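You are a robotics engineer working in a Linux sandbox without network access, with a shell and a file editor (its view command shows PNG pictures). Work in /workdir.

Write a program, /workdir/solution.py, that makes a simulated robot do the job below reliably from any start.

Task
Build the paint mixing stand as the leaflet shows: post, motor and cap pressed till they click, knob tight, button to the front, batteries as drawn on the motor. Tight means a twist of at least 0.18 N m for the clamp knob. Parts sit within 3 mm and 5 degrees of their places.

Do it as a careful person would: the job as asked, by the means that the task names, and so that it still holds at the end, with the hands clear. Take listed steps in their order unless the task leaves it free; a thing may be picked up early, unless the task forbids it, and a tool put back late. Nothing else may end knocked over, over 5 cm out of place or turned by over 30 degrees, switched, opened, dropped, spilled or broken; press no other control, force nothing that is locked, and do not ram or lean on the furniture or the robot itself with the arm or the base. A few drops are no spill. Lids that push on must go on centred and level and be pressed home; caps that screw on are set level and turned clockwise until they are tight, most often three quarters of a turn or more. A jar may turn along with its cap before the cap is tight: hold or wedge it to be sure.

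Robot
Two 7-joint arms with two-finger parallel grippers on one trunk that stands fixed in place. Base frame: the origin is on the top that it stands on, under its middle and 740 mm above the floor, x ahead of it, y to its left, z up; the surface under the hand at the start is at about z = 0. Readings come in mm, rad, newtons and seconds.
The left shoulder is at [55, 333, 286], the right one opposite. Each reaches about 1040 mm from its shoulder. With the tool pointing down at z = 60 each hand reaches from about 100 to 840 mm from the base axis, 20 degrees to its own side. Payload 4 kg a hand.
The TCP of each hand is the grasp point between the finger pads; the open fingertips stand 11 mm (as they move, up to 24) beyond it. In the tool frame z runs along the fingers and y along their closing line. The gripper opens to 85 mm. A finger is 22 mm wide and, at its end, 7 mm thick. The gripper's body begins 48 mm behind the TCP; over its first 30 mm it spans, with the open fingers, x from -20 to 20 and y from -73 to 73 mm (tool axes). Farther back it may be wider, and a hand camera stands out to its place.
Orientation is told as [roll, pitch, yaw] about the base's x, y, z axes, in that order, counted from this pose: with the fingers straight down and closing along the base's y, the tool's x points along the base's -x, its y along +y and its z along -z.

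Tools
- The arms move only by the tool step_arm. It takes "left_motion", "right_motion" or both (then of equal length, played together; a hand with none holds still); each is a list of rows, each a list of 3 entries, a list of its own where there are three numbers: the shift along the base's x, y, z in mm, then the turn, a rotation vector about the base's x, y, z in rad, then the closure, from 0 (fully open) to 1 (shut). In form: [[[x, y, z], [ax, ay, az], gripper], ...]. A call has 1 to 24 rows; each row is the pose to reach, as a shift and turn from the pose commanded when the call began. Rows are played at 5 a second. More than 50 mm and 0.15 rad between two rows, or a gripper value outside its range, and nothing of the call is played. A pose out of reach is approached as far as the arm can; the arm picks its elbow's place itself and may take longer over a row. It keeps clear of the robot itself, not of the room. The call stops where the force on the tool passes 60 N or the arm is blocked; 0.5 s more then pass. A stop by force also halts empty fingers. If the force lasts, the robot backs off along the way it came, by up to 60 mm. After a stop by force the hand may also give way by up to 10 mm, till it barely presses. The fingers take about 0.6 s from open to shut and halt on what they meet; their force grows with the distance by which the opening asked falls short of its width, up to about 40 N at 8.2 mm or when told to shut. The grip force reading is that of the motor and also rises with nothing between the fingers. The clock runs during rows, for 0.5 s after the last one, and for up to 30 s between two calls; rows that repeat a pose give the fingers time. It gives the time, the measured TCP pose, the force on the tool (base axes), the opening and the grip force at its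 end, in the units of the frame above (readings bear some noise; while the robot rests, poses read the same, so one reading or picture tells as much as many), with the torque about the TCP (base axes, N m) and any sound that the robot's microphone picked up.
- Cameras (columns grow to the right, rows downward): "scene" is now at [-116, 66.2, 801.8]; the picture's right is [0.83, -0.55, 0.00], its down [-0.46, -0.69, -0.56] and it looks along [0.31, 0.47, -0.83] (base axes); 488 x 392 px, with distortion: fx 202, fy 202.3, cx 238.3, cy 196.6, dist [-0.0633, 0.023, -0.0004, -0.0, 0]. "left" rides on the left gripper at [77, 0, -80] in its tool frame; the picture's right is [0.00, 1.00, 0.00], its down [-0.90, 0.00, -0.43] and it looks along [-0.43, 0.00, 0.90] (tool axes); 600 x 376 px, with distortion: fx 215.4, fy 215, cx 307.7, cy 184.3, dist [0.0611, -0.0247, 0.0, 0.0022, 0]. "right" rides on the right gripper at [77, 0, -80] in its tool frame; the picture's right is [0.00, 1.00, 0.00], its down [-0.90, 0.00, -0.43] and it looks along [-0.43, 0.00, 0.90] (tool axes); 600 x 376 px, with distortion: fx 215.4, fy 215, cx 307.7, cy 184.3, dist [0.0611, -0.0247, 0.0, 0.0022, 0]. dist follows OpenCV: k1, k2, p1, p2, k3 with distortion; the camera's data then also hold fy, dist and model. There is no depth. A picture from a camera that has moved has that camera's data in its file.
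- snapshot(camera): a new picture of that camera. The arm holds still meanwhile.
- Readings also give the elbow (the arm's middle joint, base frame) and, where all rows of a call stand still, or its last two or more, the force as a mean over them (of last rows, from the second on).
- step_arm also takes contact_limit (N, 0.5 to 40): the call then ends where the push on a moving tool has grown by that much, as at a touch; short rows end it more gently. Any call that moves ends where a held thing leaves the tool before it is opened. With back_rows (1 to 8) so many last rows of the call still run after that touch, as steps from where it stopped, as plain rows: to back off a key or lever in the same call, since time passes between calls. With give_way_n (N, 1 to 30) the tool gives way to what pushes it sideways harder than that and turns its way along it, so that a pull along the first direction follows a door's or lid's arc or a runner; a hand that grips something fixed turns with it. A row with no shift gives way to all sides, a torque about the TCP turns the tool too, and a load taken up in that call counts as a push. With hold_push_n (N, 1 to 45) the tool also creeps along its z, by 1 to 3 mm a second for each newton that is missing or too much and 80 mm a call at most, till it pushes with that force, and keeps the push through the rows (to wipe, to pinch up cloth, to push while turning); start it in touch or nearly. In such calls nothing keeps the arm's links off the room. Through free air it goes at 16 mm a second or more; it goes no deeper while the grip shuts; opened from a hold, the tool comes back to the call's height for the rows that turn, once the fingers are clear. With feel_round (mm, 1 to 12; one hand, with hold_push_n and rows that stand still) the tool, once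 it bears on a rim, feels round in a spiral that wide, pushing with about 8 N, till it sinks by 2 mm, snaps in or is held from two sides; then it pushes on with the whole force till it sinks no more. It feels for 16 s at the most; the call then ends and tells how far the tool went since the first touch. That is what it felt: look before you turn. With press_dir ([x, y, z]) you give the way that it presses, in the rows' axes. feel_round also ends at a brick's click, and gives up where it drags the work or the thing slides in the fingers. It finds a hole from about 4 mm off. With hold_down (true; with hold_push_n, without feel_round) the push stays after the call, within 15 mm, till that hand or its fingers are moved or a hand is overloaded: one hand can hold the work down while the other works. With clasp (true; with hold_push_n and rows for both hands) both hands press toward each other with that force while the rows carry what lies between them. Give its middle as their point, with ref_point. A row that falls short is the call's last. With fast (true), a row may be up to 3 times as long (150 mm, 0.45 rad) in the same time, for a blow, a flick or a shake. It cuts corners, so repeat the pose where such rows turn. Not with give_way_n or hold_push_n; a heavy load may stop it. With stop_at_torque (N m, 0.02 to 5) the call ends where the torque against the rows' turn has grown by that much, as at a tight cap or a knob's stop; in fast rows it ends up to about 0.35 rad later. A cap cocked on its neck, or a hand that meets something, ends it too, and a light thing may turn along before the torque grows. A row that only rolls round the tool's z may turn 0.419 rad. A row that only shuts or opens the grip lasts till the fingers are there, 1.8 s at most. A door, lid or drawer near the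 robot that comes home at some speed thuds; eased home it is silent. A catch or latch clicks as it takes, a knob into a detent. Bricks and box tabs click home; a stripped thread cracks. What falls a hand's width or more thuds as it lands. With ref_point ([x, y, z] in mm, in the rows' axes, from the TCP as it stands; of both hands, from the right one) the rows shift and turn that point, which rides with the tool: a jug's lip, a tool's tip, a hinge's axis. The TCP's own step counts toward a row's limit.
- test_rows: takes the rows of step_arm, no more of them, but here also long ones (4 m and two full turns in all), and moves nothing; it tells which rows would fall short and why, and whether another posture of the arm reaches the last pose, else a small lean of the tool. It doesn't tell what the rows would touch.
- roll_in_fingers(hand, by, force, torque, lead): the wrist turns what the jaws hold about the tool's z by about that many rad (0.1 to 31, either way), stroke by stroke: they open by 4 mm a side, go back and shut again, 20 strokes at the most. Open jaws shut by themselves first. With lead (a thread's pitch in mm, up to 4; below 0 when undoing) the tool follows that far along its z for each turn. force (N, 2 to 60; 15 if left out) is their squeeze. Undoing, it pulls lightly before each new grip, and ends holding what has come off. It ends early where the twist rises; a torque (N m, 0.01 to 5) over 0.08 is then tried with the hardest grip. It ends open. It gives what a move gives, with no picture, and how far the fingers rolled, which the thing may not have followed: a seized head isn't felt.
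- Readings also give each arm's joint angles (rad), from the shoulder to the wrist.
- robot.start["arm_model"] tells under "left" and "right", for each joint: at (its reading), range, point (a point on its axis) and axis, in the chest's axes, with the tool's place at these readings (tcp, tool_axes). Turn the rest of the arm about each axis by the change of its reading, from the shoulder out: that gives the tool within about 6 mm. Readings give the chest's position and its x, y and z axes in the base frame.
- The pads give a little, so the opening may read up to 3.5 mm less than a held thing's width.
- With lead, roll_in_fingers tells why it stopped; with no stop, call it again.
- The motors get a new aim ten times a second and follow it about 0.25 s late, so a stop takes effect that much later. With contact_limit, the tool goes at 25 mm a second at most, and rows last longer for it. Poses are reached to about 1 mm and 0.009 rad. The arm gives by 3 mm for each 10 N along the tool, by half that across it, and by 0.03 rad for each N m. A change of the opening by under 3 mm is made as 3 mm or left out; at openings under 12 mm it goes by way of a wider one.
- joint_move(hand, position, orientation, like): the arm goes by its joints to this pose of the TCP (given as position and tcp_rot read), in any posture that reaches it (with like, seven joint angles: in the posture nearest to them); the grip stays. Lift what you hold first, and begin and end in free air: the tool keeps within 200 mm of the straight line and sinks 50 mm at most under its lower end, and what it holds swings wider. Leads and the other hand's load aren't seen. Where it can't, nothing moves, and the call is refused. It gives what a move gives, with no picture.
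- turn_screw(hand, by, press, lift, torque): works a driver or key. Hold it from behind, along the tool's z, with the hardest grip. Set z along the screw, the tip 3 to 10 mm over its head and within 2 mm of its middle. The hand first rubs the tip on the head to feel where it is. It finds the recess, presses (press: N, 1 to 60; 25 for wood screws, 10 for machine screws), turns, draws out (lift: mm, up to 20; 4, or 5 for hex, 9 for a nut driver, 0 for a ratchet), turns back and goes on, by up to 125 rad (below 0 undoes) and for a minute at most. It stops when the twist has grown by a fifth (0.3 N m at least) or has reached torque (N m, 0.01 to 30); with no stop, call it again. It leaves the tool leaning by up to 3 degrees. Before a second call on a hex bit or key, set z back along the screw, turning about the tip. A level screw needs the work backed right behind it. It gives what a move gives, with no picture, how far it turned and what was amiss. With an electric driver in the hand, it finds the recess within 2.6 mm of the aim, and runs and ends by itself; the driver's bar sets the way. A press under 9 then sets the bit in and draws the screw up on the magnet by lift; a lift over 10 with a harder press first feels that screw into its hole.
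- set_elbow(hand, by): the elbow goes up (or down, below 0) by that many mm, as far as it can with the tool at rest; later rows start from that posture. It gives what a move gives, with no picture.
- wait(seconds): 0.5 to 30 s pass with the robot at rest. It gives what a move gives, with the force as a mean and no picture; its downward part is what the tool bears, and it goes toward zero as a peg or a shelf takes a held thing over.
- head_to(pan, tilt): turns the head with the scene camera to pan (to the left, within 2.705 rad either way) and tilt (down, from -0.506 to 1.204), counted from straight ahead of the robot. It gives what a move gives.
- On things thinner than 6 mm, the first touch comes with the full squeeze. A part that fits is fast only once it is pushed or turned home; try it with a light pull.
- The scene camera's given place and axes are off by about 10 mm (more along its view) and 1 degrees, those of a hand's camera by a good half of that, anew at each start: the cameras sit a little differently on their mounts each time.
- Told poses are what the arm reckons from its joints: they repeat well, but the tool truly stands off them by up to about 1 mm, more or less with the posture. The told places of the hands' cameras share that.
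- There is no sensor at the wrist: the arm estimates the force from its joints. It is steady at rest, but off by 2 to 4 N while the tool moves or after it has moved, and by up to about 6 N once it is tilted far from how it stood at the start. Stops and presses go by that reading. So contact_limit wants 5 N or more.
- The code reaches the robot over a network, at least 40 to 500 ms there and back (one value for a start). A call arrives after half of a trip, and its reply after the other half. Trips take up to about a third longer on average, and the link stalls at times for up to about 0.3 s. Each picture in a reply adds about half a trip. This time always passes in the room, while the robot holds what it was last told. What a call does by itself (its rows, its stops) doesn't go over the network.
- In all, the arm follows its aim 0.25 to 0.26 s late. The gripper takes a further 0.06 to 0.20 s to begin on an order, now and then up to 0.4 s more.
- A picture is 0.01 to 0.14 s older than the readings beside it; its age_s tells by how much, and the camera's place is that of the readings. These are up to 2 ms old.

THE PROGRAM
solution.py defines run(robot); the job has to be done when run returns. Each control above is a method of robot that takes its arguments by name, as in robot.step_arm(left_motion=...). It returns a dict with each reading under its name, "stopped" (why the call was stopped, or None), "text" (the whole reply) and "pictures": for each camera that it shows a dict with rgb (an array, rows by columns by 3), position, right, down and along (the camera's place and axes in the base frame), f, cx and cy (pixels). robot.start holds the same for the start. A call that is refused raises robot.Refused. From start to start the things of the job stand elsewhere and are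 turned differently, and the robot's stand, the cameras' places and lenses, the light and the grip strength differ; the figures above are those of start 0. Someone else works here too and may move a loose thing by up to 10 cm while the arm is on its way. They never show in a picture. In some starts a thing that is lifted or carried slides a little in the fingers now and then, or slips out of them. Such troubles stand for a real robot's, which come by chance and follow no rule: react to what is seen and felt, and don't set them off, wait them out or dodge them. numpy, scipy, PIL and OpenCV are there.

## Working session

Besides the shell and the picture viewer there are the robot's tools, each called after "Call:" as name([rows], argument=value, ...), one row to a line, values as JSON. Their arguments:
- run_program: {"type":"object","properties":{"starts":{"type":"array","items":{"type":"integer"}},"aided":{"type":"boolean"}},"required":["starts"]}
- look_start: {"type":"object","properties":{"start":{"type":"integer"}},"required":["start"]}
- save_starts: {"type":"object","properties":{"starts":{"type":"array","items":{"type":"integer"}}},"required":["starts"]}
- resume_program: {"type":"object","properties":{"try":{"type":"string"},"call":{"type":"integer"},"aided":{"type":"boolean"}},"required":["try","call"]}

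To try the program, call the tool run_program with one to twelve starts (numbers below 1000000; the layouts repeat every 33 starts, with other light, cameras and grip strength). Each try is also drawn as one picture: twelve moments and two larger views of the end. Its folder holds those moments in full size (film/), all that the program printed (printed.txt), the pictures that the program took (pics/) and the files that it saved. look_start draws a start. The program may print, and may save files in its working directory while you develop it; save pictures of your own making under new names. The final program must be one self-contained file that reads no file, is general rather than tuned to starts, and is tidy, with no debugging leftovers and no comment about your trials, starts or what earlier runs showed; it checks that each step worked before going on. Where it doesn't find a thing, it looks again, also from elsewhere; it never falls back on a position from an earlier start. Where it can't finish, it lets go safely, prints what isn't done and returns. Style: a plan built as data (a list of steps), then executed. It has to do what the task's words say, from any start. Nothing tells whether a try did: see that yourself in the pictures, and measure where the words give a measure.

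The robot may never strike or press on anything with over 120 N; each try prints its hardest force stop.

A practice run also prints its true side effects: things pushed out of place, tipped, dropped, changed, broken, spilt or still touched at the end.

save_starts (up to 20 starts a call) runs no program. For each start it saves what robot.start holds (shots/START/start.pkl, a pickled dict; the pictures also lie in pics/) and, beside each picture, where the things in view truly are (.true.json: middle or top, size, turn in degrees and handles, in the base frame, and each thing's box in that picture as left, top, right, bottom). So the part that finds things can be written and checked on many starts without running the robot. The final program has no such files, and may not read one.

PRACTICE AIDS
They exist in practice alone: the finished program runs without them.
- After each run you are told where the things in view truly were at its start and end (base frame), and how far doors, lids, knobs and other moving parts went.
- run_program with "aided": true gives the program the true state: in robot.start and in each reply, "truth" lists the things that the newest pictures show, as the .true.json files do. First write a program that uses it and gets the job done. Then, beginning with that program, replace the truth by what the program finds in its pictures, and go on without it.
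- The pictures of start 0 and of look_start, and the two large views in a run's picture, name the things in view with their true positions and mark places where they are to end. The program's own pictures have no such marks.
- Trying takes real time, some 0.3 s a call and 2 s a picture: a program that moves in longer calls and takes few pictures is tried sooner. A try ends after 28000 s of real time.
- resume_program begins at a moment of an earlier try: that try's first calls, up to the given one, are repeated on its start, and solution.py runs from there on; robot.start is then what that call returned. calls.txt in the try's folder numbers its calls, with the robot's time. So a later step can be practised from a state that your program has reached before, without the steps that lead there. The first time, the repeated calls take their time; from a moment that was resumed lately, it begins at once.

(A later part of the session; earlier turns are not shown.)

```bash
cd /workdir && wc -l src/*.py && cat dev/mk.sh && cat src/j_find.py
```

```text
   263 src/a_geom.py
    56 src/b_body.py
   216 src/c_parts.py
   213 src/d_view.py
    95 src/e_kin.py
   109 src/f_world.py
   135 src/g_hand.py
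   346 src/h_plan.py
    93 src/i_see.py
   287 src/j_find.py
    46 src/k_eyes.py
   342 src/m_bench.py
   147 src/n_fitting.py
   273 src/y_job.py
  2621 total
#!/bin/bash
# mk.sh "python settings" [extra file] [checkpoint]
cd /workdir; (for f in src/[a-y]_*.py; do cat $f; echo; echo; done; echo "RESUME=None;LAST=99"; echo "$1"; cat dev/truth.py dev/aided.py $2
[ -n "$3" ] && python -c "import zlib,base64;print('RESUME=',base64.b64encode(zlib.compress(open('$3','rb').read())))") > solution.py; true
# ----------------------------------------------------------------------------
# Finding things anywhere on the table
# ----------------------------------------------------------------------------

# Logarithms of brightness, red / green and blue / green, less those of the table: means and spreads.
PAINTS = {
    'table': ((-0.05, 0.0, 0.005), (0.25, 0.025, 0.025)),
    'slate': ((-0.5, -0.05, 0.19), (0.45, 0.055, 0.05)),
    'black': ((-1.0, 0.07, 0.11), (0.3, 0.06, 0.045)),
    'white': ((0.1, 0.135, 0.1), (0.35, 0.04, 0.04)),
    'green': ((-0.25, -0.42, -0.25), (0.25, 0.17, 0.09)),
    'wood': ((-0.25, 0.33, -0.2), (0.3, 0.08, 0.07)),
    'orange': ((-0.4, 0.65, -0.5), (0.3, 0.2, 0.2)),
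    'red': ((-0.6, 0.6, 0.03), (0.3, 0.28, 0.06)),
    'teal': ((-0.7, -0.25, 0.02), (0.22, 0.18, 0.04)),
}
TABLE = 0
STRIDE, LAYER = 4.0, 8.0


def tones(view):
    red, green, blue = np.log(view.smooth + 6).transpose(2, 0, 1)
    return np.dstack([(red + green + blue) / 3, red - green, blue - green])


def table_tone(views):
    """The tone that prevails in front of the robot."""
    x, y = np.meshgrid(np.arange(120, 430, 8), np.arange(-200, 380, 8))
    points = np.dstack([x, y, 0 * x]).reshape(-1, 3)
    samples = []
    for view in views:
        uv, seen = view.project(points)
        samples.append(view.sample(tones(view), uv)[seen])
    return np.median(np.concatenate(samples), axis=0)


def sort_paints(view, table):
    """For each pixel, how likely each of the PAINTS is, from 0 to 255; all 0 where the robot shows."""
    tone = tones(view)
    blocked = view.blocked | view.cover([solid.skin(25)[:, None] + 6 * BALL[::9] for solid in TRUNK[:-1]])
    bare = (np.abs(tone - table) < (0.7, 0.04, 0.04)).all(2) & ~blocked
    tone -= np.median(tone[bare], axis=0) if bare.sum() > 2000 else table
    likely = np.dstack([(1 + (((tone - np.float32(mean)) / np.float32(spread)) ** 2).sum(2) / 6) ** -4.5 / np.prod(spread)
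                        for mean, spread in PAINTS.values()]).astype(np.float32)
    view.paints = np.rint(255 * likely / (likely.sum(2, keepdims=True) + 8)).astype(np.uint8)
    view.clear = ~blocked


def paints_at(view, points):
    """The paints that a view shows at points, and how much say it has there."""
    uv, seen = view.project(points)
    u, v = np.rint(uv[seen]).astype(int).T
    sight = view.camera[:3, 3] - points[seen]
    paints, say = np.zeros((len(points), len(PAINTS)), np.float32), np.zeros(len(points), np.float32)
    paints[seen] = view.paints[v, u] / np.float32(255)
    say[seen] = view.clear[v, u] * np.clip(unit(sight)[:, 2] - 0.45, 0, 0.35) / 0.35
    return paints, say


@functools.lru_cache(maxsize=None)
def spots(kind):
    """Points spread over a kind's faces, with their normals and colours."""
    a, b, c = kind.shape.triangles.transpose(1, 0, 2)
    normals = np.cross(b - a, c - a)
    area = np.cumsum(np.linalg.norm(normals, axis=1))
    face = np.searchsorted(area, (np.arange(500) + 0.5) / 500 * area[-1])
    shares = np.random.default_rng(0).dirichlet(np.ones(3), len(face))
    points = np.einsum('ij,ijk->ik', shares, kind.shape.triangles[face])
    return points, unit(normals[face]), np.array(kind.shape.colours)[face]


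def painted(kind, T):
    """The spots of a kind at pose T with the indexes of their paints. Steel mirrors: it is white only face up."""
    points, normals, colours = spots(kind)
    normals = normals @ T[:3, :3].T
    colours = np.where((colours == 'steel') & (normals[:, 2] > 0.7), 'white', colours)
    index = np.array([list(PAINTS).index(colour) if colour in PAINTS else -1 for colour in colours])
    return apply(T, points[index >= 0]), normals[index >= 0], index[index >= 0]


@functools.lru_cache(maxsize=None)
def template(kind, rest):
    """Points with paints and weights: on a resting thing for its paints, round it against them."""
    T = kind.rests[rest]
    triangles = apply(T, kind.shape.triangles)
    points, normals, paints = painted(kind, T)
    eyes = [2000 * apply(turn(Z, yaw) @ turn(Y, 32), Z) for yaw in range(0, 360, 45)] + [2000 * Z]
    shown = np.mean([np.maximum(normals @ unit(eye), 0) * ~hidden(eye, points, triangles) for eye in eyes], axis=0)
    own = [paint for paint in set(paints) if shown[paints == paint].sum() > 0.1 * shown.sum()]
    around = points + np.random.default_rng(0).normal(0, 9, (8,) + points.shape) * [1, 1, 0]
    around = around[:, np.isin(paints, own) & (shown > 0.1)].reshape(-1, 3)
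    around = around[distance_to(kind.solids, apply(inverse(T), around)) > 5][:600]
    covered = np.mean([hidden(eye, around - 500 * unit(eye - around), triangles) for eye in eyes], axis=0)
    around = around[covered <= np.quantile(covered, 0.5)][:90]
    rows = []
    for paint in own:
        mine = np.flatnonzero(paints == paint)
        picked = mine[np.searchsorted(np.cumsum(shown[mine]), (np.arange(50) + 0.5) / 50 * shown[mine].sum())]
        rows += [(*point, paint, 1 / 50 / len(own)) for point in points[picked]]
        rows += [(*point, paint, -0.5 / len(around)) for point in around]
    return np.array(rows + [(*point, TABLE, 0.3 / len(around)) for point in around])


class Census:
    """The share of each paint that the views show at the points of a grid over the table."""

    def __init__(self, views, low, high):
        self.views, self.low = views, np.asarray(low, float)
        self.grid = np.stack(np.meshgrid(*(np.arange(a, b, STRIDE) for a, b in zip(low, high)), indexing='ij'), -1)
        self.layers = {}

    def layer(self, k):
        if k not in self.layers:
            points = np.c_[self.grid.reshape(-1, 2), np.full(self.grid[..., 0].size, k * LAYER)]
            votes, voters = 0.0, 0.4
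            for view in self.views:
                paints, say = paints_at(view, points)
                votes, voters = votes + paints.T * say, voters + say
            self.layers[k] = (votes / voters).reshape((-1,) + self.grid.shape[:2])
        return self.layers[k]

    def fit(self, rows, yaw):
        """How well a template, turned by yaw, fits at each point of the grid."""
        cells = np.rint(apply(turn(Z, yaw), rows[:, :3]) / [STRIDE, STRIDE, LAYER]).astype(int)
        total = np.full(self.grid.shape[:2], -0.3, np.float32)
        for (i, j, k), paint, weight in zip(cells, rows[:, 3].astype(int), rows[:, 4].astype(np.float32)):
            here, there = ((slice(max(s * i, 0), min(s * i, 0) or None), slice(max(s * j, 0), min(s * j, 0) or None))
                           for s in (-1, 1))
            total[here] += weight * self.layer(k)[paint][there]
        return total

    def floors(self, taken, fallen):
        """The heights at which a thing may rest, each with the points of the grid that are free for it."""
        def away(thing, solids, z):
            return distance_to(solids, apply(inverse(thing.pose), np.dstack([self.grid, np.full(self.grid.shape[:2], z)])))

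        floors = [(0, np.ones(self.grid.shape[:2], bool))]
        for thing in taken:
            if fallen and thing.kind in (BASE, HOLDER):
                plate = thing.kind.solids[0]
                floors.append((round(2 * plate.half[2]), away(thing, [plate], 5) < 0))
        for (floor, free), thing in itertools.product(floors, taken):
            free &= away(thing, thing.kind.solids, floor + 7) > 5.5
        return [(floor, free) for floor, free in floors if free.any()]

    def guesses(self, kind, taken, count, fallen=False):
        """The likeliest poses of a kind, apart from the things taken."""
        found = []
        rests = list(enumerate(kind.rests if fallen else kind.rests[:len(kind.rests) - len(kind.odd_rests)]))
        for (floor, free), (rest, T) in itertools.product(self.floors(taken, fallen), rests):
            rows = template(kind, rest) + (0, 0, floor, 0, 0)
            span = 360 / kind.symmetry if abs(T[2, 2]) > 0.99 else 360
            yaws = np.arange(0, span, max(min(math.degrees(8 / np.hypot(*rows[:, :2].T).max()), 15), 3))
            best, turned = np.full(free.shape, -1.0), np.zeros(free.shape)
            for yaw in yaws:
                fit = self.fit(rows, yaw) + (0.15 if floor else 0)
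                turned[fit > best], best = yaw, np.maximum(best, fit)
            peaks = free & (best == ndimage.maximum_filter(np.where(free, best, -1), 9)) & (best > 0.03)
            peaks = sorted(map(tuple, np.argwhere(peaks)), key=lambda cell: -best[cell])[:count]
            found += [(best[cell], shift(*self.grid[cell], floor) @ turn(Z, turned[cell]), T) for cell in peaks]
        found = [item for item in found if item[0] > 0.4 * max(fit for fit, _, _ in found)]
        return [place @ turn(Z, flip) @ T for _, place, T in found
                for flip in ((0, 180) if kind.symmetry == 1 or abs(T[2, 2]) < 0.99 else (0,))]


def best_views(views, point, count):
    """The views that see a point from nearest."""
    shown = [view for view in views if paints_at(view, point[None])[1][0] > 0]
    return sorted(shown, key=lambda view: np.linalg.norm(view.camera[:3, 3] - point))[:count]


def agreement(thing, views, things, region=None, paint=None):
    """How much of a thing's faces, or of those in a region, the views show in their own or a given paint, and in all."""
    points, normals, paints = painted(thing.kind, thing.pose)
    wanted = region is None or region.distance(apply(inverse(thing.pose), points)) < 0
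    own = apply(thing.pose, thing.kind.shape.triangles)
    agreed = asked = 0.0
    for view in views:
        eye = view.camera[:3, 3]
        shown, say = paints_at(view, points)
        say *= wanted * np.maximum(np.einsum('ij,ij->i', normals, unit(eye - points)), 0) ** 2
        say[say > 0] *= ~hidden(eye, points[say > 0], np.concatenate([own, screens(view, thing, things)]))
        agreed, asked = agreed + say @ shown[np.arange(len(paints)), paints if paint is None else paint], asked + say.sum()
    return agreed, asked


def likeness(thing, views, things):
    agreed, asked = agreement(thing, views, things)
    return agreed / (asked + 0.5)


def bareness(thing, views, things):
    """The share of a thing's faces in whose place the views show the table."""
    agreed, asked = agreement(thing, views, things, paint=TABLE)
    return agreed / (asked + 4)


def gloom(thing, views):
    """How much darker the views show a hollow thing's mouth than any face of it would be there; 0 if they do not."""
    points, outward = apply(thing.pose, thing.kind.mouth), -thing.pose[:3, 2]
    table, shades = circle(90, 0, *thing.middle[:2], sides=40), []
    for view in views:
        (inside, seen), (around, clear) = view.project(points), view.project(table)
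        if seen.all() and clear.any() and outward @ unit(view.camera[:3, 3] - points[0]) > 0.3:
            light = tones(view)[..., 0]
            shades.append(np.median(view.sample(light, around[clear])) - np.median(view.sample(light, inside)))
    return np.mean(shades) - 1.2 + 0.6 * outward[2] if shades else 0.0


def twin_lead(thing, views, things):
    """How much more the views look like a thing's twin than like the thing."""
    if thing.kind.twin is None:
        return 0.0
    pair = [Thing(thing.kind, T) for T in (thing.pose, thing.pose @ thing.kind.twin)]
    if thing.kind.mouth is not None:
        return gloom(pair[1], views) - gloom(pair[0], views)
    others = [other for other in things if other is not thing]
    (own, here), (twin, there) = (agreement(each, views, others, thing.kind.telltale) for each in pair)
    return ((twin - 0.45 * there) - (own - 0.45 * here)) / (here + there + 2)


def identify(kind, guesses, views, things):
    """The thing that fits best of all that the guesses lead to, or None if none fits well.

    Of the poses that fit about as well at one place, it has the one that accounts for the most edges."""
    reaches = [reach for reach in (24, 16, 11, 7, 4, 2.5, 2) if reach <= max(kind.radius / 9, 7)]
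    scores, edges = {}, {}
    for guess in guesses:
        thing = Thing(kind, guess)
        near = best_views(views, thing.middle, 7)
        if len(near) > 1:
            thing.pose, support, count = measure(thing, near, things, on_table(max(kind.radius / 8, 6), 10), reaches)
            if twin_lead(thing, near, things) > 0:
                thing.pose = thing.pose @ kind.twin
            like = math.sqrt(likeness(thing, near, things))
            if support < 0.7 and support * like > 0.3 and kind is not LEAFLET:
                thing.pose, support = second_opinion(thing, near, things, support)
                like = math.sqrt(likeness(thing, near, things))
            if support * like > (0.25 if kind is BASE else 0.42) and not any(overlap(thing, other) for other in things):
                scores[thing], edges[thing] = support * like, (support - 0.4) * count / len(near)
    leader = max(scores, key=scores.get, default=None)
    return max((thing for thing, score in scores.items()
                if score > 0.8 * scores[leader] and np.linalg.norm(thing.middle - leader.middle) < 10),
               key=edges.get, default=None)


def overlap(thing, other):
    if other.kind is HOLDER and thing.middle[2] > 25:
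        return False
    return distance_to(other.kind.solids, apply(inverse(other.pose), thing.middle)) < 0


def find(kinds, views, things, low, high, hints=(), fallen=()):
    """Adds to the things what it finds of the kinds, between two corners or where a hint has one."""
    census = Census(views, np.maximum(low, GRID_LOW), np.minimum(high, GRID_HIGH))
    for kind in kinds:
        guesses = [hint.pose for hint in hints if hint.kind is kind]
        guesses += [other.pose @ seat for other in things if other.kind is HOLDER for seat in IN_HOLDER.get(kind, ())]
        things += filter(None, [identify(kind, guesses + census.guesses(kind, things, 4, kind in fallen), views, things)])


def carve(views, things):
    """The clutter: what, rising from the table, keeps all views from seeing the table behind it."""
    cells = Clutter.cells()
    levels = np.r_[0, np.arange(1.5 * CELL, TALLEST, CELL)]
    points = np.concatenate([np.dstack([cells, np.full(cells.shape[:2], z)])[None] for z in levels])
    asked, through = np.zeros((2, points[..., 0].size))
    for view in views:
        known = view.cover([apply(thing.pose, solid.skin(30))[:, None] + 2 * BALL[::9]
                            for thing in things for solid in thing.kind.solids])
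        table = ndimage.binary_erosion(view.paints[..., TABLE] > 150) & ~known
        uv, seen = view.project(points.reshape(-1, 3))
        u, v = np.rint(uv[seen]).astype(int).T
        asked[seen] += view.clear[v, u] & ~known[v, u]
        through[seen] += view.clear[v, u] & table[v, u]
    empty = (through > 0.2 * asked).reshape(points.shape[:3])
    bare = empty[0].copy()
    standing = np.cumprod(~empty, axis=0).sum(0)
    heights = np.where(standing > 1, (standing + 0.5) * CELL, 0)
    outlines = [apply(thing.pose, thing.kind.skin) for thing in things] + [solid.skin(10) for solid in TRUNK[:5]]
    explained = cKDTree(np.concatenate(outlines)[:, :2]).query(cells, distance_upper_bound=20)[0] < 16
    rows, columns = (np.flatnonzero(ndimage.binary_opening(bare, iterations=2).any(axis)) for axis in (1, 0))
    beyond = np.ones_like(bare)
    beyond[rows[0] + 2:, :columns[-1] - 1] = False
    heights[explained | beyond] = 0
    heights[(heights < 40) & (ndimage.convolve((heights > 0).astype(int), np.ones((3, 3), int)) < 3)] = 0
    return Clutter(heights, (heights == 0) & ~beyond)
```

```bash
cd /workdir && cat src/m_bench.py
```

```text
# ----------------------------------------------------------------------------
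# At the bench: getting about, keeping track of things, carrying them
# ----------------------------------------------------------------------------

KIT = [BASE, HOLDER, ARM, MOTOR, BEAKER, POST, CAP, KNOB, WHISK, BATTERY, BATTERY]
SWEEP = {'right': [(515, -150, 180), (515, 70, 180), (300, -130, 90), (150, -50, 180), (230, -130, 0), (230, 110, 0)],
         'left': [(100, 560, 270), (130, 580, 200), (515, 540, 180), (515, 300, 180), (170, 130, 200), (330, 380, 90),
                  (330, 300, 270), (230, 560, 330)]}
SWEEP_HEIGHT, SWEEP_TURNS = 320, (0, 35, -35)
SEARCH_RANGE = 220.0

# How a load may lie in the fingers: the doubt in it, mm sunk, mm aside, sigma in the tool frame, pixels to search.
FIRM, PIVOTED, SLID = (1.2, 0.4, 0.9, 0.4, 0.7, 0.8), (1.2, 0.4, 0.9, 0.4, 3, 0.8), (6, 0.6, 6, 0.8, 12, 1.5)
GRASP_GUESSES = ([(doubt, sunk, 0, FIRM, (5, 3, 2, 2)) for doubt, sunk in ((0, 0), (0.03, 3), (0.05, 6))]
                 + [(0.04, 0, 0, PIVOTED, (5, 3, 2, 2)), (0.12, 0, 0, SLID, (24, 16, 10, 6, 4, 2.5, 2))])
SLIP_GUESSES = [(0.15, sunk, aside, SLID, (10, 6, 4, 2.5, 2)) for sunk in (-7, 0, 8, 16, 24) for aside in (-10, 0, 10)]
LEAST_SUPPORT = 0.36


class Bench:
    def __init__(self, robot):
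        self.link = Link(robot)
        self.hands = [Hand(self.link, 'left'), Hand(self.link, 'right')]
        self.eyes = Eyes(self.link, self.hands)
        self.world = World([], Clutter.unknown())
        self.astray, self.fallen = [], set()
        self.alarms = collections.Counter()

    # Getting about

    def other(self, hand):
        return self.hands[1 - self.hands.index(hand)]

    def reach(self, hand):
        return Reach(hand, self.other(hand), self.world.without(hand.load and hand.load.thing))

    def park(self, hand):
        goal = hand.chain.forward(parked(hand)[None])[0][0]
        if gap(hand.tool, goal)[0] > 30:
            other = self.other(hand)
            self.go_by(Reach(hand, other, self.world, other.joints), goal, FULL_OPENING)

    def travel(self, hand, goal, opening=None):
        self.park(self.other(hand))
        self.go_by(self.reach(hand), goal, hand.asked if opening is None else opening)

    def go_by(self, reach, goal, opening):
        hand = reach.hand
        load = hand.load and (hand.load.thing.kind, hand.load.grasp)
        widest = max(opening, hand.opening)
        self.straighten(reach, widest, load)
        legs = reach.path(hand.aim, goal, widest, load, hand.joints[6], least=3)
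        if legs is None:
            raise Setback(f'the {hand.side} hand has no clear path')
        pace = 0.5 if load and load[0].level else 1.0
        if opening != hand.asked:
            expect_free(hand.follow(legs[:1], pace))
            hand.asked, legs = opening, legs[1:]
        expect_free(hand.follow(legs, pace))
        self.straighten(reach, widest, load)
        if gap(hand.tool, goal)[0] > 3 or gap(hand.tool, goal)[1] > 1.5:
            expect_free(hand.go(goal, 0.5))
        if gap(hand.tool, goal)[0] > 8:
            raise Setback(f'the {hand.side} hand fell short')

    @staticmethod
    def straighten(reach, opening, load):
        """Brings the arm back into its usual posture where it has drifted from it and there is room to."""
        hand = reach.hand
        q = hand.chain.postures(hand.aim[None])[0][0]
        if abs(hand.joints[2]) < 0.45 or hand.chain.slack(q[None])[0] < 0 or (load and load[0].level):
            return
        way = np.linspace(hand.joints, q, 16)
        if reach.room(hand.chain.forward(way)[0], way, opening, load, 30).min() > 25:
            turned = Rotation.from_matrix(hand.aim[:3, :3] @ TOOL_DOWN).as_euler('xyz')
            with contextlib.suppress(Setback):
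                hand.command('joint_move', position=hand.aim[:3, 3].tolist(), orientation=turned.tolist(), like=q.tolist())

    # Looking

    def look_at(self, hand, point, distance, earlier=(), along=np.zeros(3)):
        """A picture of a point, from a side unlike those of the earlier views and along a wanted way; or None."""
        tools, sights = vantages(point, distance)
        reach = self.reach(hand)
        q, slack = reach.slack(tools)
        merit = np.where((slack > 0.2) & (reach.room(tools, q, FULL_OPENING, enough=25) > 20), 0.0, -np.inf)
        merit += 4 * sights @ along - 0.08 * np.abs(q - hand.joints).max(1)
        for view in earlier:
            merit -= 0.25 / (0.1 + np.linalg.norm(sights - unit(point - view.camera[:3, 3]), axis=1))
            merit -= 0.3 * np.maximum(tools[:, :3, 1] @ view.camera[:3, 0], 0)
        for k in np.argsort(-merit)[:min(3, np.isfinite(merit).sum())]:
            if reach.path(hand.aim, tools[k], FULL_OPENING, None, hand.joints[6]):
                self.travel(hand, tools[k], FULL_OPENING)
                return self.eyes.snap(hand)
        return None

    def looks(self, point, distance, count, hands=None, along=np.zeros(3)):
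        """Takes up to so many pictures of a point, one after the other, with the nearer hand where it can."""
        views = []
        for hand in hands or sorted(self.hands, key=lambda hand: np.linalg.norm(hand.tool[:3, 3] - point)):
            while len(views) < count and (view := self.look_at(hand, point, distance, views, along)):
                views.append(view)
                yield view
        if not views:
            raise Setback('there is no place to look from')

    def sweep(self, turned):
        """Pictures of the whole table from high above."""
        views = []
        for hand in self.hands[::-1]:
            for x, y, yaw in SWEEP[hand.side]:
                with contextlib.suppress(Setback):
                    self.travel(hand, tool_pose((x, y, SWEEP_HEIGHT), yaw + turned), FULL_OPENING)
                    views.append(self.eyes.snap(hand))
        return views

    # Keeping track

    @property
    def base(self):
        return next((thing for thing in self.world.things if thing.kind is BASE), None)

    def loads(self):
        return [hand.load.thing for hand in self.hands if hand.load]

    def missing(self):
        present = collections.Counter(thing.kind for thing in self.world.things)
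        return list((collections.Counter(KIT) - present).elements())

    def survey(self):
        """Finds the kit and all that stands round it, and calibrates the cameras on it."""
        things = self.world.things = []
        for turned in SWEEP_TURNS:
            views = self.sweep(turned)
            if len({view.side for view in views}) < len(self.hands):
                continue
            self.eyes.learn_table(views)
            if not self.base:
                find([BASE], views, things, (100, -300), (500, 640))
                if not self.base:
                    continue
                self.base.fitted = True
                self.eyes.calibrate(views, things)
                find([LEAFLET], views, things, self.base.middle[:2] + (0, -400), self.base.middle[:2] + (450, 400))
            find(self.missing(), views, things, GRID_LOW, GRID_HIGH)
            self.eyes.calibrate(views, things)
            self.world.clutter = carve(views, things)
            if not self.missing():
                break
        if not self.base:
            raise Setback('the base is not to be seen')
        for hand in self.hands:
            with contextlib.suppress(Setback):
                views += self.looks(self.base.middle, 270, 3, [hand])
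        self.eyes.calibrate(views, things)

    def lose(self, thing, why):
        """Notes that a thing has to be looked for; what is fitted is looked for by its base."""
        self.alarms[thing.kind] += 1
        self.astray.append(self.base if thing.fitted else thing)
        raise Setback(why)

    def look_round(self, thing):
        """Looks for a thing that is astray round where it was."""
        views = list(self.looks(np.r_[thing.middle[:2], min(thing.middle[2], 60)], 360, 4))
        self.astray = [other for other in self.astray if other is not thing]
        self.review(views, thing)

    def search(self):
        """Looks for all that is astray or missing: round where it was, all over the table, and at last closely."""
        known = list(self.world.things)
        while self.astray:
            self.look_round(self.astray[0])
        for turned in SWEEP_TURNS:
            if self.missing():
                self.fallen.update(self.missing())
                views = self.sweep(turned)
                find(self.missing(), views, self.world.things, GRID_LOW, GRID_HIGH, fallen=self.fallen)
                self.world.clutter = carve(views, self.world.things)
        for thing in [thing for thing in self.world.things if thing not in known and thing.kind in self.fallen]:
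            self.review(list(self.looks(thing.middle, 190, 3)), thing, 100)
            if thing.kind in self.missing():
                self.world.things.append(thing)

    def review(self, views, sought, within=SEARCH_RANGE):
        """Finds the sought thing in fresh views, and with it any other that they show to have moved."""
        things, centre = self.world.things, sought.middle[:2]
        low, high = centre - within, centre + within
        gone = [thing for thing in things if not thing.fitted and thing.kind in KIT
                and (thing is sought or bareness(thing, views, things) > 0.3)]
        things[:] = [thing for thing in things if thing not in gone]
        if sought is self.base:
            loose = [thing for thing in things if not thing.fitted]
            found = identify(BASE, [sought.pose] + Census(views, low, high).guesses(BASE, loose, 4), views, loose)
            move = found.pose @ inverse(sought.pose) if found else np.eye(4)
            for thing in things:
                thing.pose = move @ thing.pose if thing.fitted else thing.pose
        find(self.missing(), views, things, low, high, gone, self.fallen)

    def confirm(self, thing, view):
        """Measures a thing anew in a view; it is lost if it is not there."""
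        things, before = self.world.things, thing.middle
        near, support, count = measure(thing, [view], things, on_table(1.5, 2), (5, 3, 2, 2))
        far, rival, _ = measure(thing, [view], things, on_table(8, 10), (20, 13, 8, 5, 3, 2))
        if count > 4:
            thing.pose, support = (far, rival) if rival > support + 0.12 else (near, support)
            if support < 0.6 and count > 40:
                thing.pose, support = second_opinion(thing, [view], things, support)
            if np.linalg.norm(thing.middle - before) > 8 or support < LEAST_SUPPORT / (1 + self.alarms[thing.kind] / 2):
                self.lose(thing, f'the {thing.kind.name} is not where it was')

    def confirm_stand(self, views):
        """Measures the base and all that is fitted on it anew; it is lost if it is not there."""
        things = self.world.without(*self.loads()).things
        poses, support = measure_stand(self.base, views, things, on_table(1.5, 1), (8, 5, 3, 2, 2))
        if support < 0.5:
            far, rival = measure_stand(self.base, views, things, on_table(8, 6), (24, 16, 10, 6, 4, 2.5, 2))
            if rival > support + 0.12:
                poses, support = far, rival
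        if support < LEAST_SUPPORT / (1 + self.alarms[BASE] / 2):
            self.lose(self.base, 'the stand is not where it was')
        for thing, T in poses.items():
            thing.pose = T

    def watch(self, view):
        """Makes sure that no loose thing has left the place where a view should show it."""
        for thing in self.world.without(*self.loads()).things:
            if thing.kind in KIT and (thing is self.base or not thing.fitted) and self.alarms[thing.kind] < 2:
                if bareness(thing, [view], self.world.things) > 0.55:
                    self.lose(thing, f'the {thing.kind.name} has been moved')

    def weigh_up(self, hand):
        """Measures how the load lies in the fingers. Returns the picture taken, with the load blocked out."""
        view, load = self.eyes.snap(hand), hand.load
        thing, things = load.thing, self.world.things
        thing.pose = view.tool @ load.grasp
        if not hand.holding:
            raise Setback(f'the {thing.kind.name} has slipped out')
        fits = []
        for guesses in (GRASP_GUESSES, SLIP_GUESSES):
            for doubt, sunk, aside, sigma, reaches in guesses:
                start = shift(*aside * X - sunk * view.tool[2, :3]) @ load.expected
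                grasp, support = measure_held(thing, start, view, things, sigma, reaches)
                fits.append((support - doubt, grasp))
            support, load.grasp = max(fits, key=lambda fit: fit[0])
            if support > 0.5:
                break
        if support > fits[0][0] + 0.04:
            load.expected = load.grasp
        thing.pose = view.tool @ load.grasp
        view.block_out(thing.hulls())
        if support < 0.25 or abs(hand.opening - load.carry.grip.width) > 4:
            raise Setback(f'the {thing.kind.name} is not held as it should be')
        return view

    # Carrying

    def grasp(self, carry, thing):
        hand, grip = carry.hand, carry.grip
        thing.pose = carry.pick.tool @ inverse(grip.tool)
        way_in = inverse(carry.pick.tool) @ carry.pick.stand_off
        self.travel(hand, carry.pick.stand_off, carry.pick.opening)
        try:
            for share in (0.4, 0.0):
                view = self.eyes.snap(hand)
                self.watch(view)
                self.confirm(thing, view)
                if hand.go(thing.pose @ grip.tool @ blend(np.eye(4), way_in, share), contact_limit=9):
                    self.lose(thing, f'the hand met something on its way to the {thing.kind.name}')
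            hand.open_to(grip.width - thing.kind.squeeze)
            if abs(hand.opening - grip.width) > 4 or not hand.holding:
                self.lose(thing, f'the grip on the {thing.kind.name} reads {hand.opening:.1f} mm')
        except Setback:
            hand.open_to(carry.pick.opening)
            hand.go(carry.pick.stand_off, 0.5)
            raise
        hand.load = Load(thing, inverse(grip.tool), inverse(grip.tool), thing.pose, carry)

    def take(self, carry, thing):
        self.grasp(carry, thing)
        height = height_to_clear(self.world.without(thing), thing.kind, thing.pose)
        expect_free(carry.hand.go(raised(carry.hand.aim, height), 0.5))
        self.weigh_up(carry.hand)

    def bring_over(self, hand, goal):
        thing = hand.load.thing
        height = height_to_clear(self.world.without(thing), thing.kind, goal)
        self.travel(hand, raised(goal, height) @ inverse(hand.load.grasp))

    def release(self, hand, hold):
        hand.load = None
        hand.open_to(hold.opening)
        expect_free(hand.go(hand.aim @ inverse(hold.tool) @ hold.stand_off, 0.6))

    def put_down(self, hand, goal, hold, checks=True):
        """Stands or lays the load at a goal, feeling for what is to bear it."""
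        load = hand.load
        self.bring_over(hand, goal)
        with contextlib.nullcontext() if checks else contextlib.suppress(Setback):
            self.watch(self.weigh_up(hand))
        if hand.go(raised(goal, 6) @ inverse(load.grasp), 0.5, contact_limit=8) is None:
            hand.go(raised(goal, -1.5) @ inverse(load.grasp), 0.04, contact_limit=5)
        if not hand.holding:
            raise Setback(f'the {load.thing.kind.name} has slipped out')
        if (hand.tool @ load.grasp)[2, 3] > goal[2, 3] + 8 and checks:
            hand.go(raised(hand.aim, 25), 0.4)
            raise Setback(f'something is in the way of the {load.thing.kind.name}')
        load.thing.pose = goal
        self.release(hand, hold)
        self.confirm(load.thing, self.eyes.snap(hand))

    def set_aside(self, hand):
        """Puts the load back where it came from or, if the hand has no room there, on a free spot."""
        load, reach = hand.load, self.reach(hand)
        kind, spun = load.thing.kind, pose(axes=load.origin[:3, :3])
        rest = max(kind.rests, key=lambda rest: rest[2, :3] @ spun[2, :3])
        goals = [load.origin @ spin for spin in kind.spins]
        goals += [shift(*spot) @ turn(Z, yaw) @ rest for spot in reach.world.free_spots(8) for yaw in range(0, 360, 30)]
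        tools = np.array(goals) @ inverse(load.grasp)
        merit, approach = np.array([reach.rate(kind, goal, tool[None], np.array([load.carry.grip.width]))
                                    for goal, tool in zip(goals, tools)])[..., 0].T
        merit[:kind.symmetry] += 2
        merit[0] += 1
        best = int(np.argmax(merit))
        hold = hold_at(tools[best], load.carry.grip.width, int(approach[best]))
        self.put_down(hand, goals[best], hold, checks=False)

    def lose_hold(self, hand, load):
        """Notes where a load that has left the hand may lie."""
        hand.load, load.thing.pose = None, hand.tool @ load.grasp
        self.world.things.remove(load.thing)
        self.astray.append(load.thing)
        self.fallen.add(load.thing.kind)
        hand.open_to(load.carry.pick.opening)

    def empty_hands(self):
        """Puts down what a hand still holds."""
        for hand in self.hands:
            if hand.load and hand.holding:
                self.set_aside(hand)
            elif hand.load:
                self.lose_hold(hand, hand.load)
```

```bash
cd /workdir && cat src/y_job.py
```

```text
# ----------------------------------------------------------------------------
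# The job
# ----------------------------------------------------------------------------

@dataclass
class Step:
    """A part, its seat on an earlier part, and how it is made fast there.

    It can first meet a rim at entry mm over its seat, and is guided from guided mm down. It meets its seat at its
    pivot, with some play. It may lie askew in the fingers by so many degrees. With feel it may be rubbed on a rim to
    find its way in. With drawn, its parent's label tells which way up it goes. It may clamp an earlier part."""
    name: str
    kind: Kind
    parent: str
    seat: np.ndarray
    finish: Callable
    entry: float
    guided: float
    pivot: tuple = (0, 0, 0)
    play: tuple = (0.25, 0.25, 0.3, 0.4, 0.4, 0.5)
    askew: float = 15.0
    push: float = 45.0
    feel: bool = False
    drawn: bool = False
    clamps: str = None


PLAN = [
    Step('post', POST, 'base', shift(-60, 0, 18), Fitting.click, entry=30, guided=25, pivot=(0, 0, 15)),
    Step('beaker', BEAKER, 'base', shift(40, 0, 18), Fitting.press, entry=8, guided=4, push=8,
         play=(1, 1, 0.3, 0.2, 0.2, 0.1)),
    Step('arm', ARM, 'post', shift(50.3, 0, 110), Fitting.press, entry=26, guided=9, push=15,
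         pivot=(-50.3, 0, 0), play=(0.3, 0.3, 0.5, 1, 3, 1.5)),
    Step('knob', KNOB, 'post', shift(0, 0, 124.3), Fitting.tighten, entry=12, guided=8.5, askew=4, clamps='arm'),
    Step('whisk', WHISK, 'arm', shift(49.5, 0, -97.5), Fitting.press, entry=118, guided=8, push=15,
         pivot=(0, 0, 118), play=(1, 1, 0.5, 1, 1, 0.1)),
    Step('motor', MOTOR, 'arm', shift(49.5, 0, 14.3), Fitting.click, entry=30, guided=4, feel=True, askew=6,
         play=(0.3, 0.3, 0.4, 0.6, 0.6, 1.5)),
    Step('left battery', BATTERY, 'motor', shift(-8.3, 0, 64.3), Fitting.press, entry=38, guided=28, push=35,
         pivot=(0, 0, 38), drawn=True),
    Step('right battery', BATTERY, 'motor', shift(8.3, 0, 64.3), Fitting.press, entry=38, guided=28, push=35,
         pivot=(0, 0, 38), drawn=True),
    Step('cap', CAP, 'motor', shift(0, 0, 93.5), Fitting.click, entry=21, guided=5.5, feel=True, askew=6),
]
ATTEMPTS = 16
CLAMPED_PLAY = (0.3, 0.3, 0.3, 0.4, 0.4, 1.5)
LABEL_DEPTH, LABEL_ENDS = 13.0, (86.5, 73.5)


class Job(Bench):
    def __init__(self, robot):
        super().__init__(robot)
        self.built, self.ways_up = {}, {}
        self.shunned = set()

    def seat_of(self, step):
        if step.parent in self.built:
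            parent = self.built[step.parent].pose
        else:
            parent = self.seat_of(next(earlier for earlier in PLAN if earlier.name == step.parent))
        pivot = shift(*step.pivot)
        return upright(parent @ step.seat @ pivot) @ inverse(pivot) @ self.ways_up.get(step.name, UPRIGHT)

    def remaining(self):
        return [step for step in PLAN if step.name not in self.built]

    def parts(self):
        """The loose thing for each remaining step that has one: of several, the one that is the right way up."""
        parts = {}
        for step in self.remaining():
            loose = [thing for thing in self.world.things
                     if thing.kind is step.kind and not thing.fitted and thing not in parts.values()]
            if loose:
                parts[step.name] = max(loose, key=lambda thing: thing.pose[2, 2] * self.seat_of(step)[2, 2])
        return parts

    def world_at(self, step):
        """The world as it will be when a step's turn comes."""
        earlier, parts = self.remaining()[:[other.name for other in self.remaining()].index(step.name)], self.parts()
        return self.world.without(*(parts.get(other.name) for other in earlier)).plus(
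            *(Thing(other.kind, self.seat_of(other), True) for other in earlier))

    # Reading the label

    def read_label(self, steps):
        """Reads from the label on their parent's front which way up the steps' parts go."""
        parent = self.built[steps[0].parent]
        patch = np.array([(x, 0, z) for x in (-1.5, 0, 1.5) for z in (-1, 0, 1)])
        ends = np.array([[patch + (step.seat[0, 3], -LABEL_DEPTH, z) for z in LABEL_ENDS] for step in steps])
        for view in self.looks(apply(parent.pose, ends).mean((0, 1, 2)), 150, 4, along=parent.pose[:3, 1]):
            self.confirm_stand([view])
            uv, seen = view.project(apply(parent.pose, ends))
            upper, lower = view.sample(tones(view), uv)[..., 1].mean(2).T
            if seen.all() and np.abs(upper - lower).min() > 0.15:
                self.ways_up.update({step.name: UPRIGHT if redder > 0 else END_OVER_END
                                     for step, redder in zip(steps, upper - lower)})
                return
        raise Setback(f'the drawing on the front of the {parent.kind.name} cannot be read')

    # Fetching

    def move_early(self, step):
        """Moves a later step's part to where it can be fetched from when its turn comes. Returns whether it could."""
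        thing = self.parts()[step.name]
        carries = plan_carries(self.hands, self.world, thing, self.seat_of(step), self.world_at(step))
        for carry in carries:
            self.take(carry, thing)
            self.put_down(carry.hand, carry.goal, carry.place)
        return bool(carries)

    def look_ahead(self):
        """Gets those parts out now that the growing stand would hem in."""
        for step in self.remaining()[1:]:
            thing = self.parts().get(step.name)
            if thing and not step.drawn and step.kind not in IN_HOLDER:
                now, then = (ease_of_taking(self.hands, world, thing) for world in (self.world, self.world_at(step)))
                if then < min(now - 0.3, 1.2):
                    self.move_early(step)

    def make_room(self, step, thing):
        """Moves a loose part that keeps the hands from a thing. Returns whether there was one."""
        parts = self.parts()
        for later in self.remaining()[1:]:
            other = parts.get(later.name)
            if other and other.kind is not WHISK and np.linalg.norm(other.middle - thing.middle) < 200:
                if plan_carries(self.hands, self.world.without(other), thing, self.seat_of(step)) and self.move_early(later):
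                    return True
        return False

    def fetch(self, step):
        """Gets the step's part into a hand, held so that it can be fitted. Returns that carry."""
        thing = self.parts().get(step.name)
        if thing is None:
            raise Setback(f'the {step.name} is not to be seen')
        for _ in range(6):
            carries = plan_carries(self.hands, self.world, thing, self.seat_of(step), shunned=self.shunned)
            if carries:
                carry = carries[0]
                if self.alarms[thing.kind]:
                    self.shunned.add((carry.hand, carry.grip))
                self.take(carry, thing)
                self.shunned.clear()
                if len(carries) == 1:
                    return carry
                self.put_down(carry.hand, carry.goal, carry.place)
            elif self.shunned:
                self.shunned.clear()
            elif not self.make_room(step, thing):
                break
        self.lose(thing, f'there is no way to bring the {step.name} to its place')

    # Building

    def seated(self, step, thing):
        """Puts a thing into a step's seat, as the program has it."""
        way_up = self.ways_up.get(step.name, UPRIGHT)
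        thing.joint = Joint(self.built[step.parent], step.seat @ way_up, apply(inverse(way_up), step.pivot), step.play)
        thing.pose = self.seat_of(step)
        return thing

    def fit(self, step, carry, stages):
        """Takes the held part through the stages and its finish, and lets go of it."""
        thing, fitting = carry.hand.load.thing, Fitting(self, carry.hand, step)
        try:
            for stage in stages + [step.finish]:
                stage(fitting)
        except Setback:
            fitting.back_out()
            raise
        thing.fitted, self.built[step.name] = True, self.seated(step, thing)
        if step.clamps:
            self.built[step.clamps].joint.play = CLAMPED_PLAY
        self.release(carry.hand, carry.place)

    def inspect(self, step, hand):
        """Makes sure by eye that a part has stayed in its seat."""
        thing, views = self.built[step.name], []
        for view in itertools.chain([self.eyes.snap(hand)], self.looks(thing.middle, 220, 3)):
            views.append(view)
            if abs(height_over_seat(thing, views, self.world.things)) < 4:
                return
        del self.built[step.name]
        thing.fitted = False
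        self.lose(thing, f'the {step.name} is not in its seat')

    def look_in_seat(self, step):
        """The step's part, if it has been lost at its seat and is seen to stand in it; or None."""
        thing, world = self.seated(step, Thing(step.kind, UPRIGHT)), self.world
        lost = [other for other in self.astray
                if other.kind is step.kind and math.dist(other.middle[:2], thing.middle[:2]) < 80]
        if not (lost and self.alarms[step.kind] < 3 if self.astray else step.kind in self.missing()):
            return None
        self.world = world.plus(Thing(step.kind, raised(thing.pose, step.guided)))
        try:
            views = list(self.looks(thing.middle, 220, 3))
        finally:
            self.world = world
        self.confirm_stand(views)
        heights = np.arange(0, min(step.entry, 40) + 1, 4)
        height = height_over_seat(self.seated(step, thing), views, world.without(*lost).things, heights)
        if math.isinf(height):
            return None
        thing.pose = raised(thing.pose, max(height, 0))
        self.world, self.astray = world.without(*lost).plus(thing), [other for other in self.astray if other not in lost]
        return thing

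    def resume(self, step, thing):
        """Takes hold of a part that stands in its seat's mouth and finishes it, without lifting it out."""
        kind, seat = step.kind, self.seat_of(step)
        height = thing.pose[2, 3] - seat[2, 3]
        stop = Stop(reaches_in(self.hands, self.world.without(thing)), kind, seat, [grip.fits for grip in kind.grips])
        for hand, k in leaders(stop.best, 1):
            place = next(stop.holds(hand, k))
            pick = Hold(raised(place.tool, height), place.opening, raised(place.stand_off, height))
            carry = Carry(self.hands[hand], kind.grips[k], pick, place, stop.best[hand, k])
            self.grasp(carry, thing)
            return self.fit(step, carry, [Fitting.enter] if height > step.guided + 2 else [])
        self.lose(thing, f'there is no way to take hold of the {step.name}')

    def attempt(self, step):
        self.empty_hands()
        if step.name in self.built:
            return
        if self.base in self.astray:
            self.look_round(self.base)
        if step.drawn and step.name not in self.ways_up:
            self.read_label([other for other in PLAN if other.drawn])
        if thing := self.look_in_seat(step):
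            return self.resume(step, thing)
        if self.astray or self.missing():
            self.search()
        self.look_ahead()
        carry = self.fetch(step)
        self.fit(step, carry, [Fitting.approach, Fitting.enter])
        self.inspect(step, carry.hand)

    def perform(self, step):
        """Returns whether the step could be done."""
        self.link.clicks = 0
        for _ in range(ATTEMPTS):
            try:
                self.attempt(step)
                return True
            except (Setback, ValueError) as setback:
                print(f'{step.name}: {setback}')
        return False

    def withdraw(self):
        """Puts down what is held and takes both hands out of the way."""
        with contextlib.suppress(Setback):
            self.empty_hands()
        for hand in self.hands:
            with contextlib.suppress(Setback):
                if not hand.load:
                    self.park(hand)

    def build(self):
        try:
            self.survey()
            self.built['base'] = self.base
            for step in PLAN:
                if not self.perform(step):
                    break
        except Setback as setback:
            print(setback)
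        self.withdraw()


def run(robot):
    job = Job(robot)
    job.build()
    undone = [step.name for step in job.remaining()]
    print('Not done: ' + ', '.join(undone) if undone else 'The paint mixing stand is built.')
```

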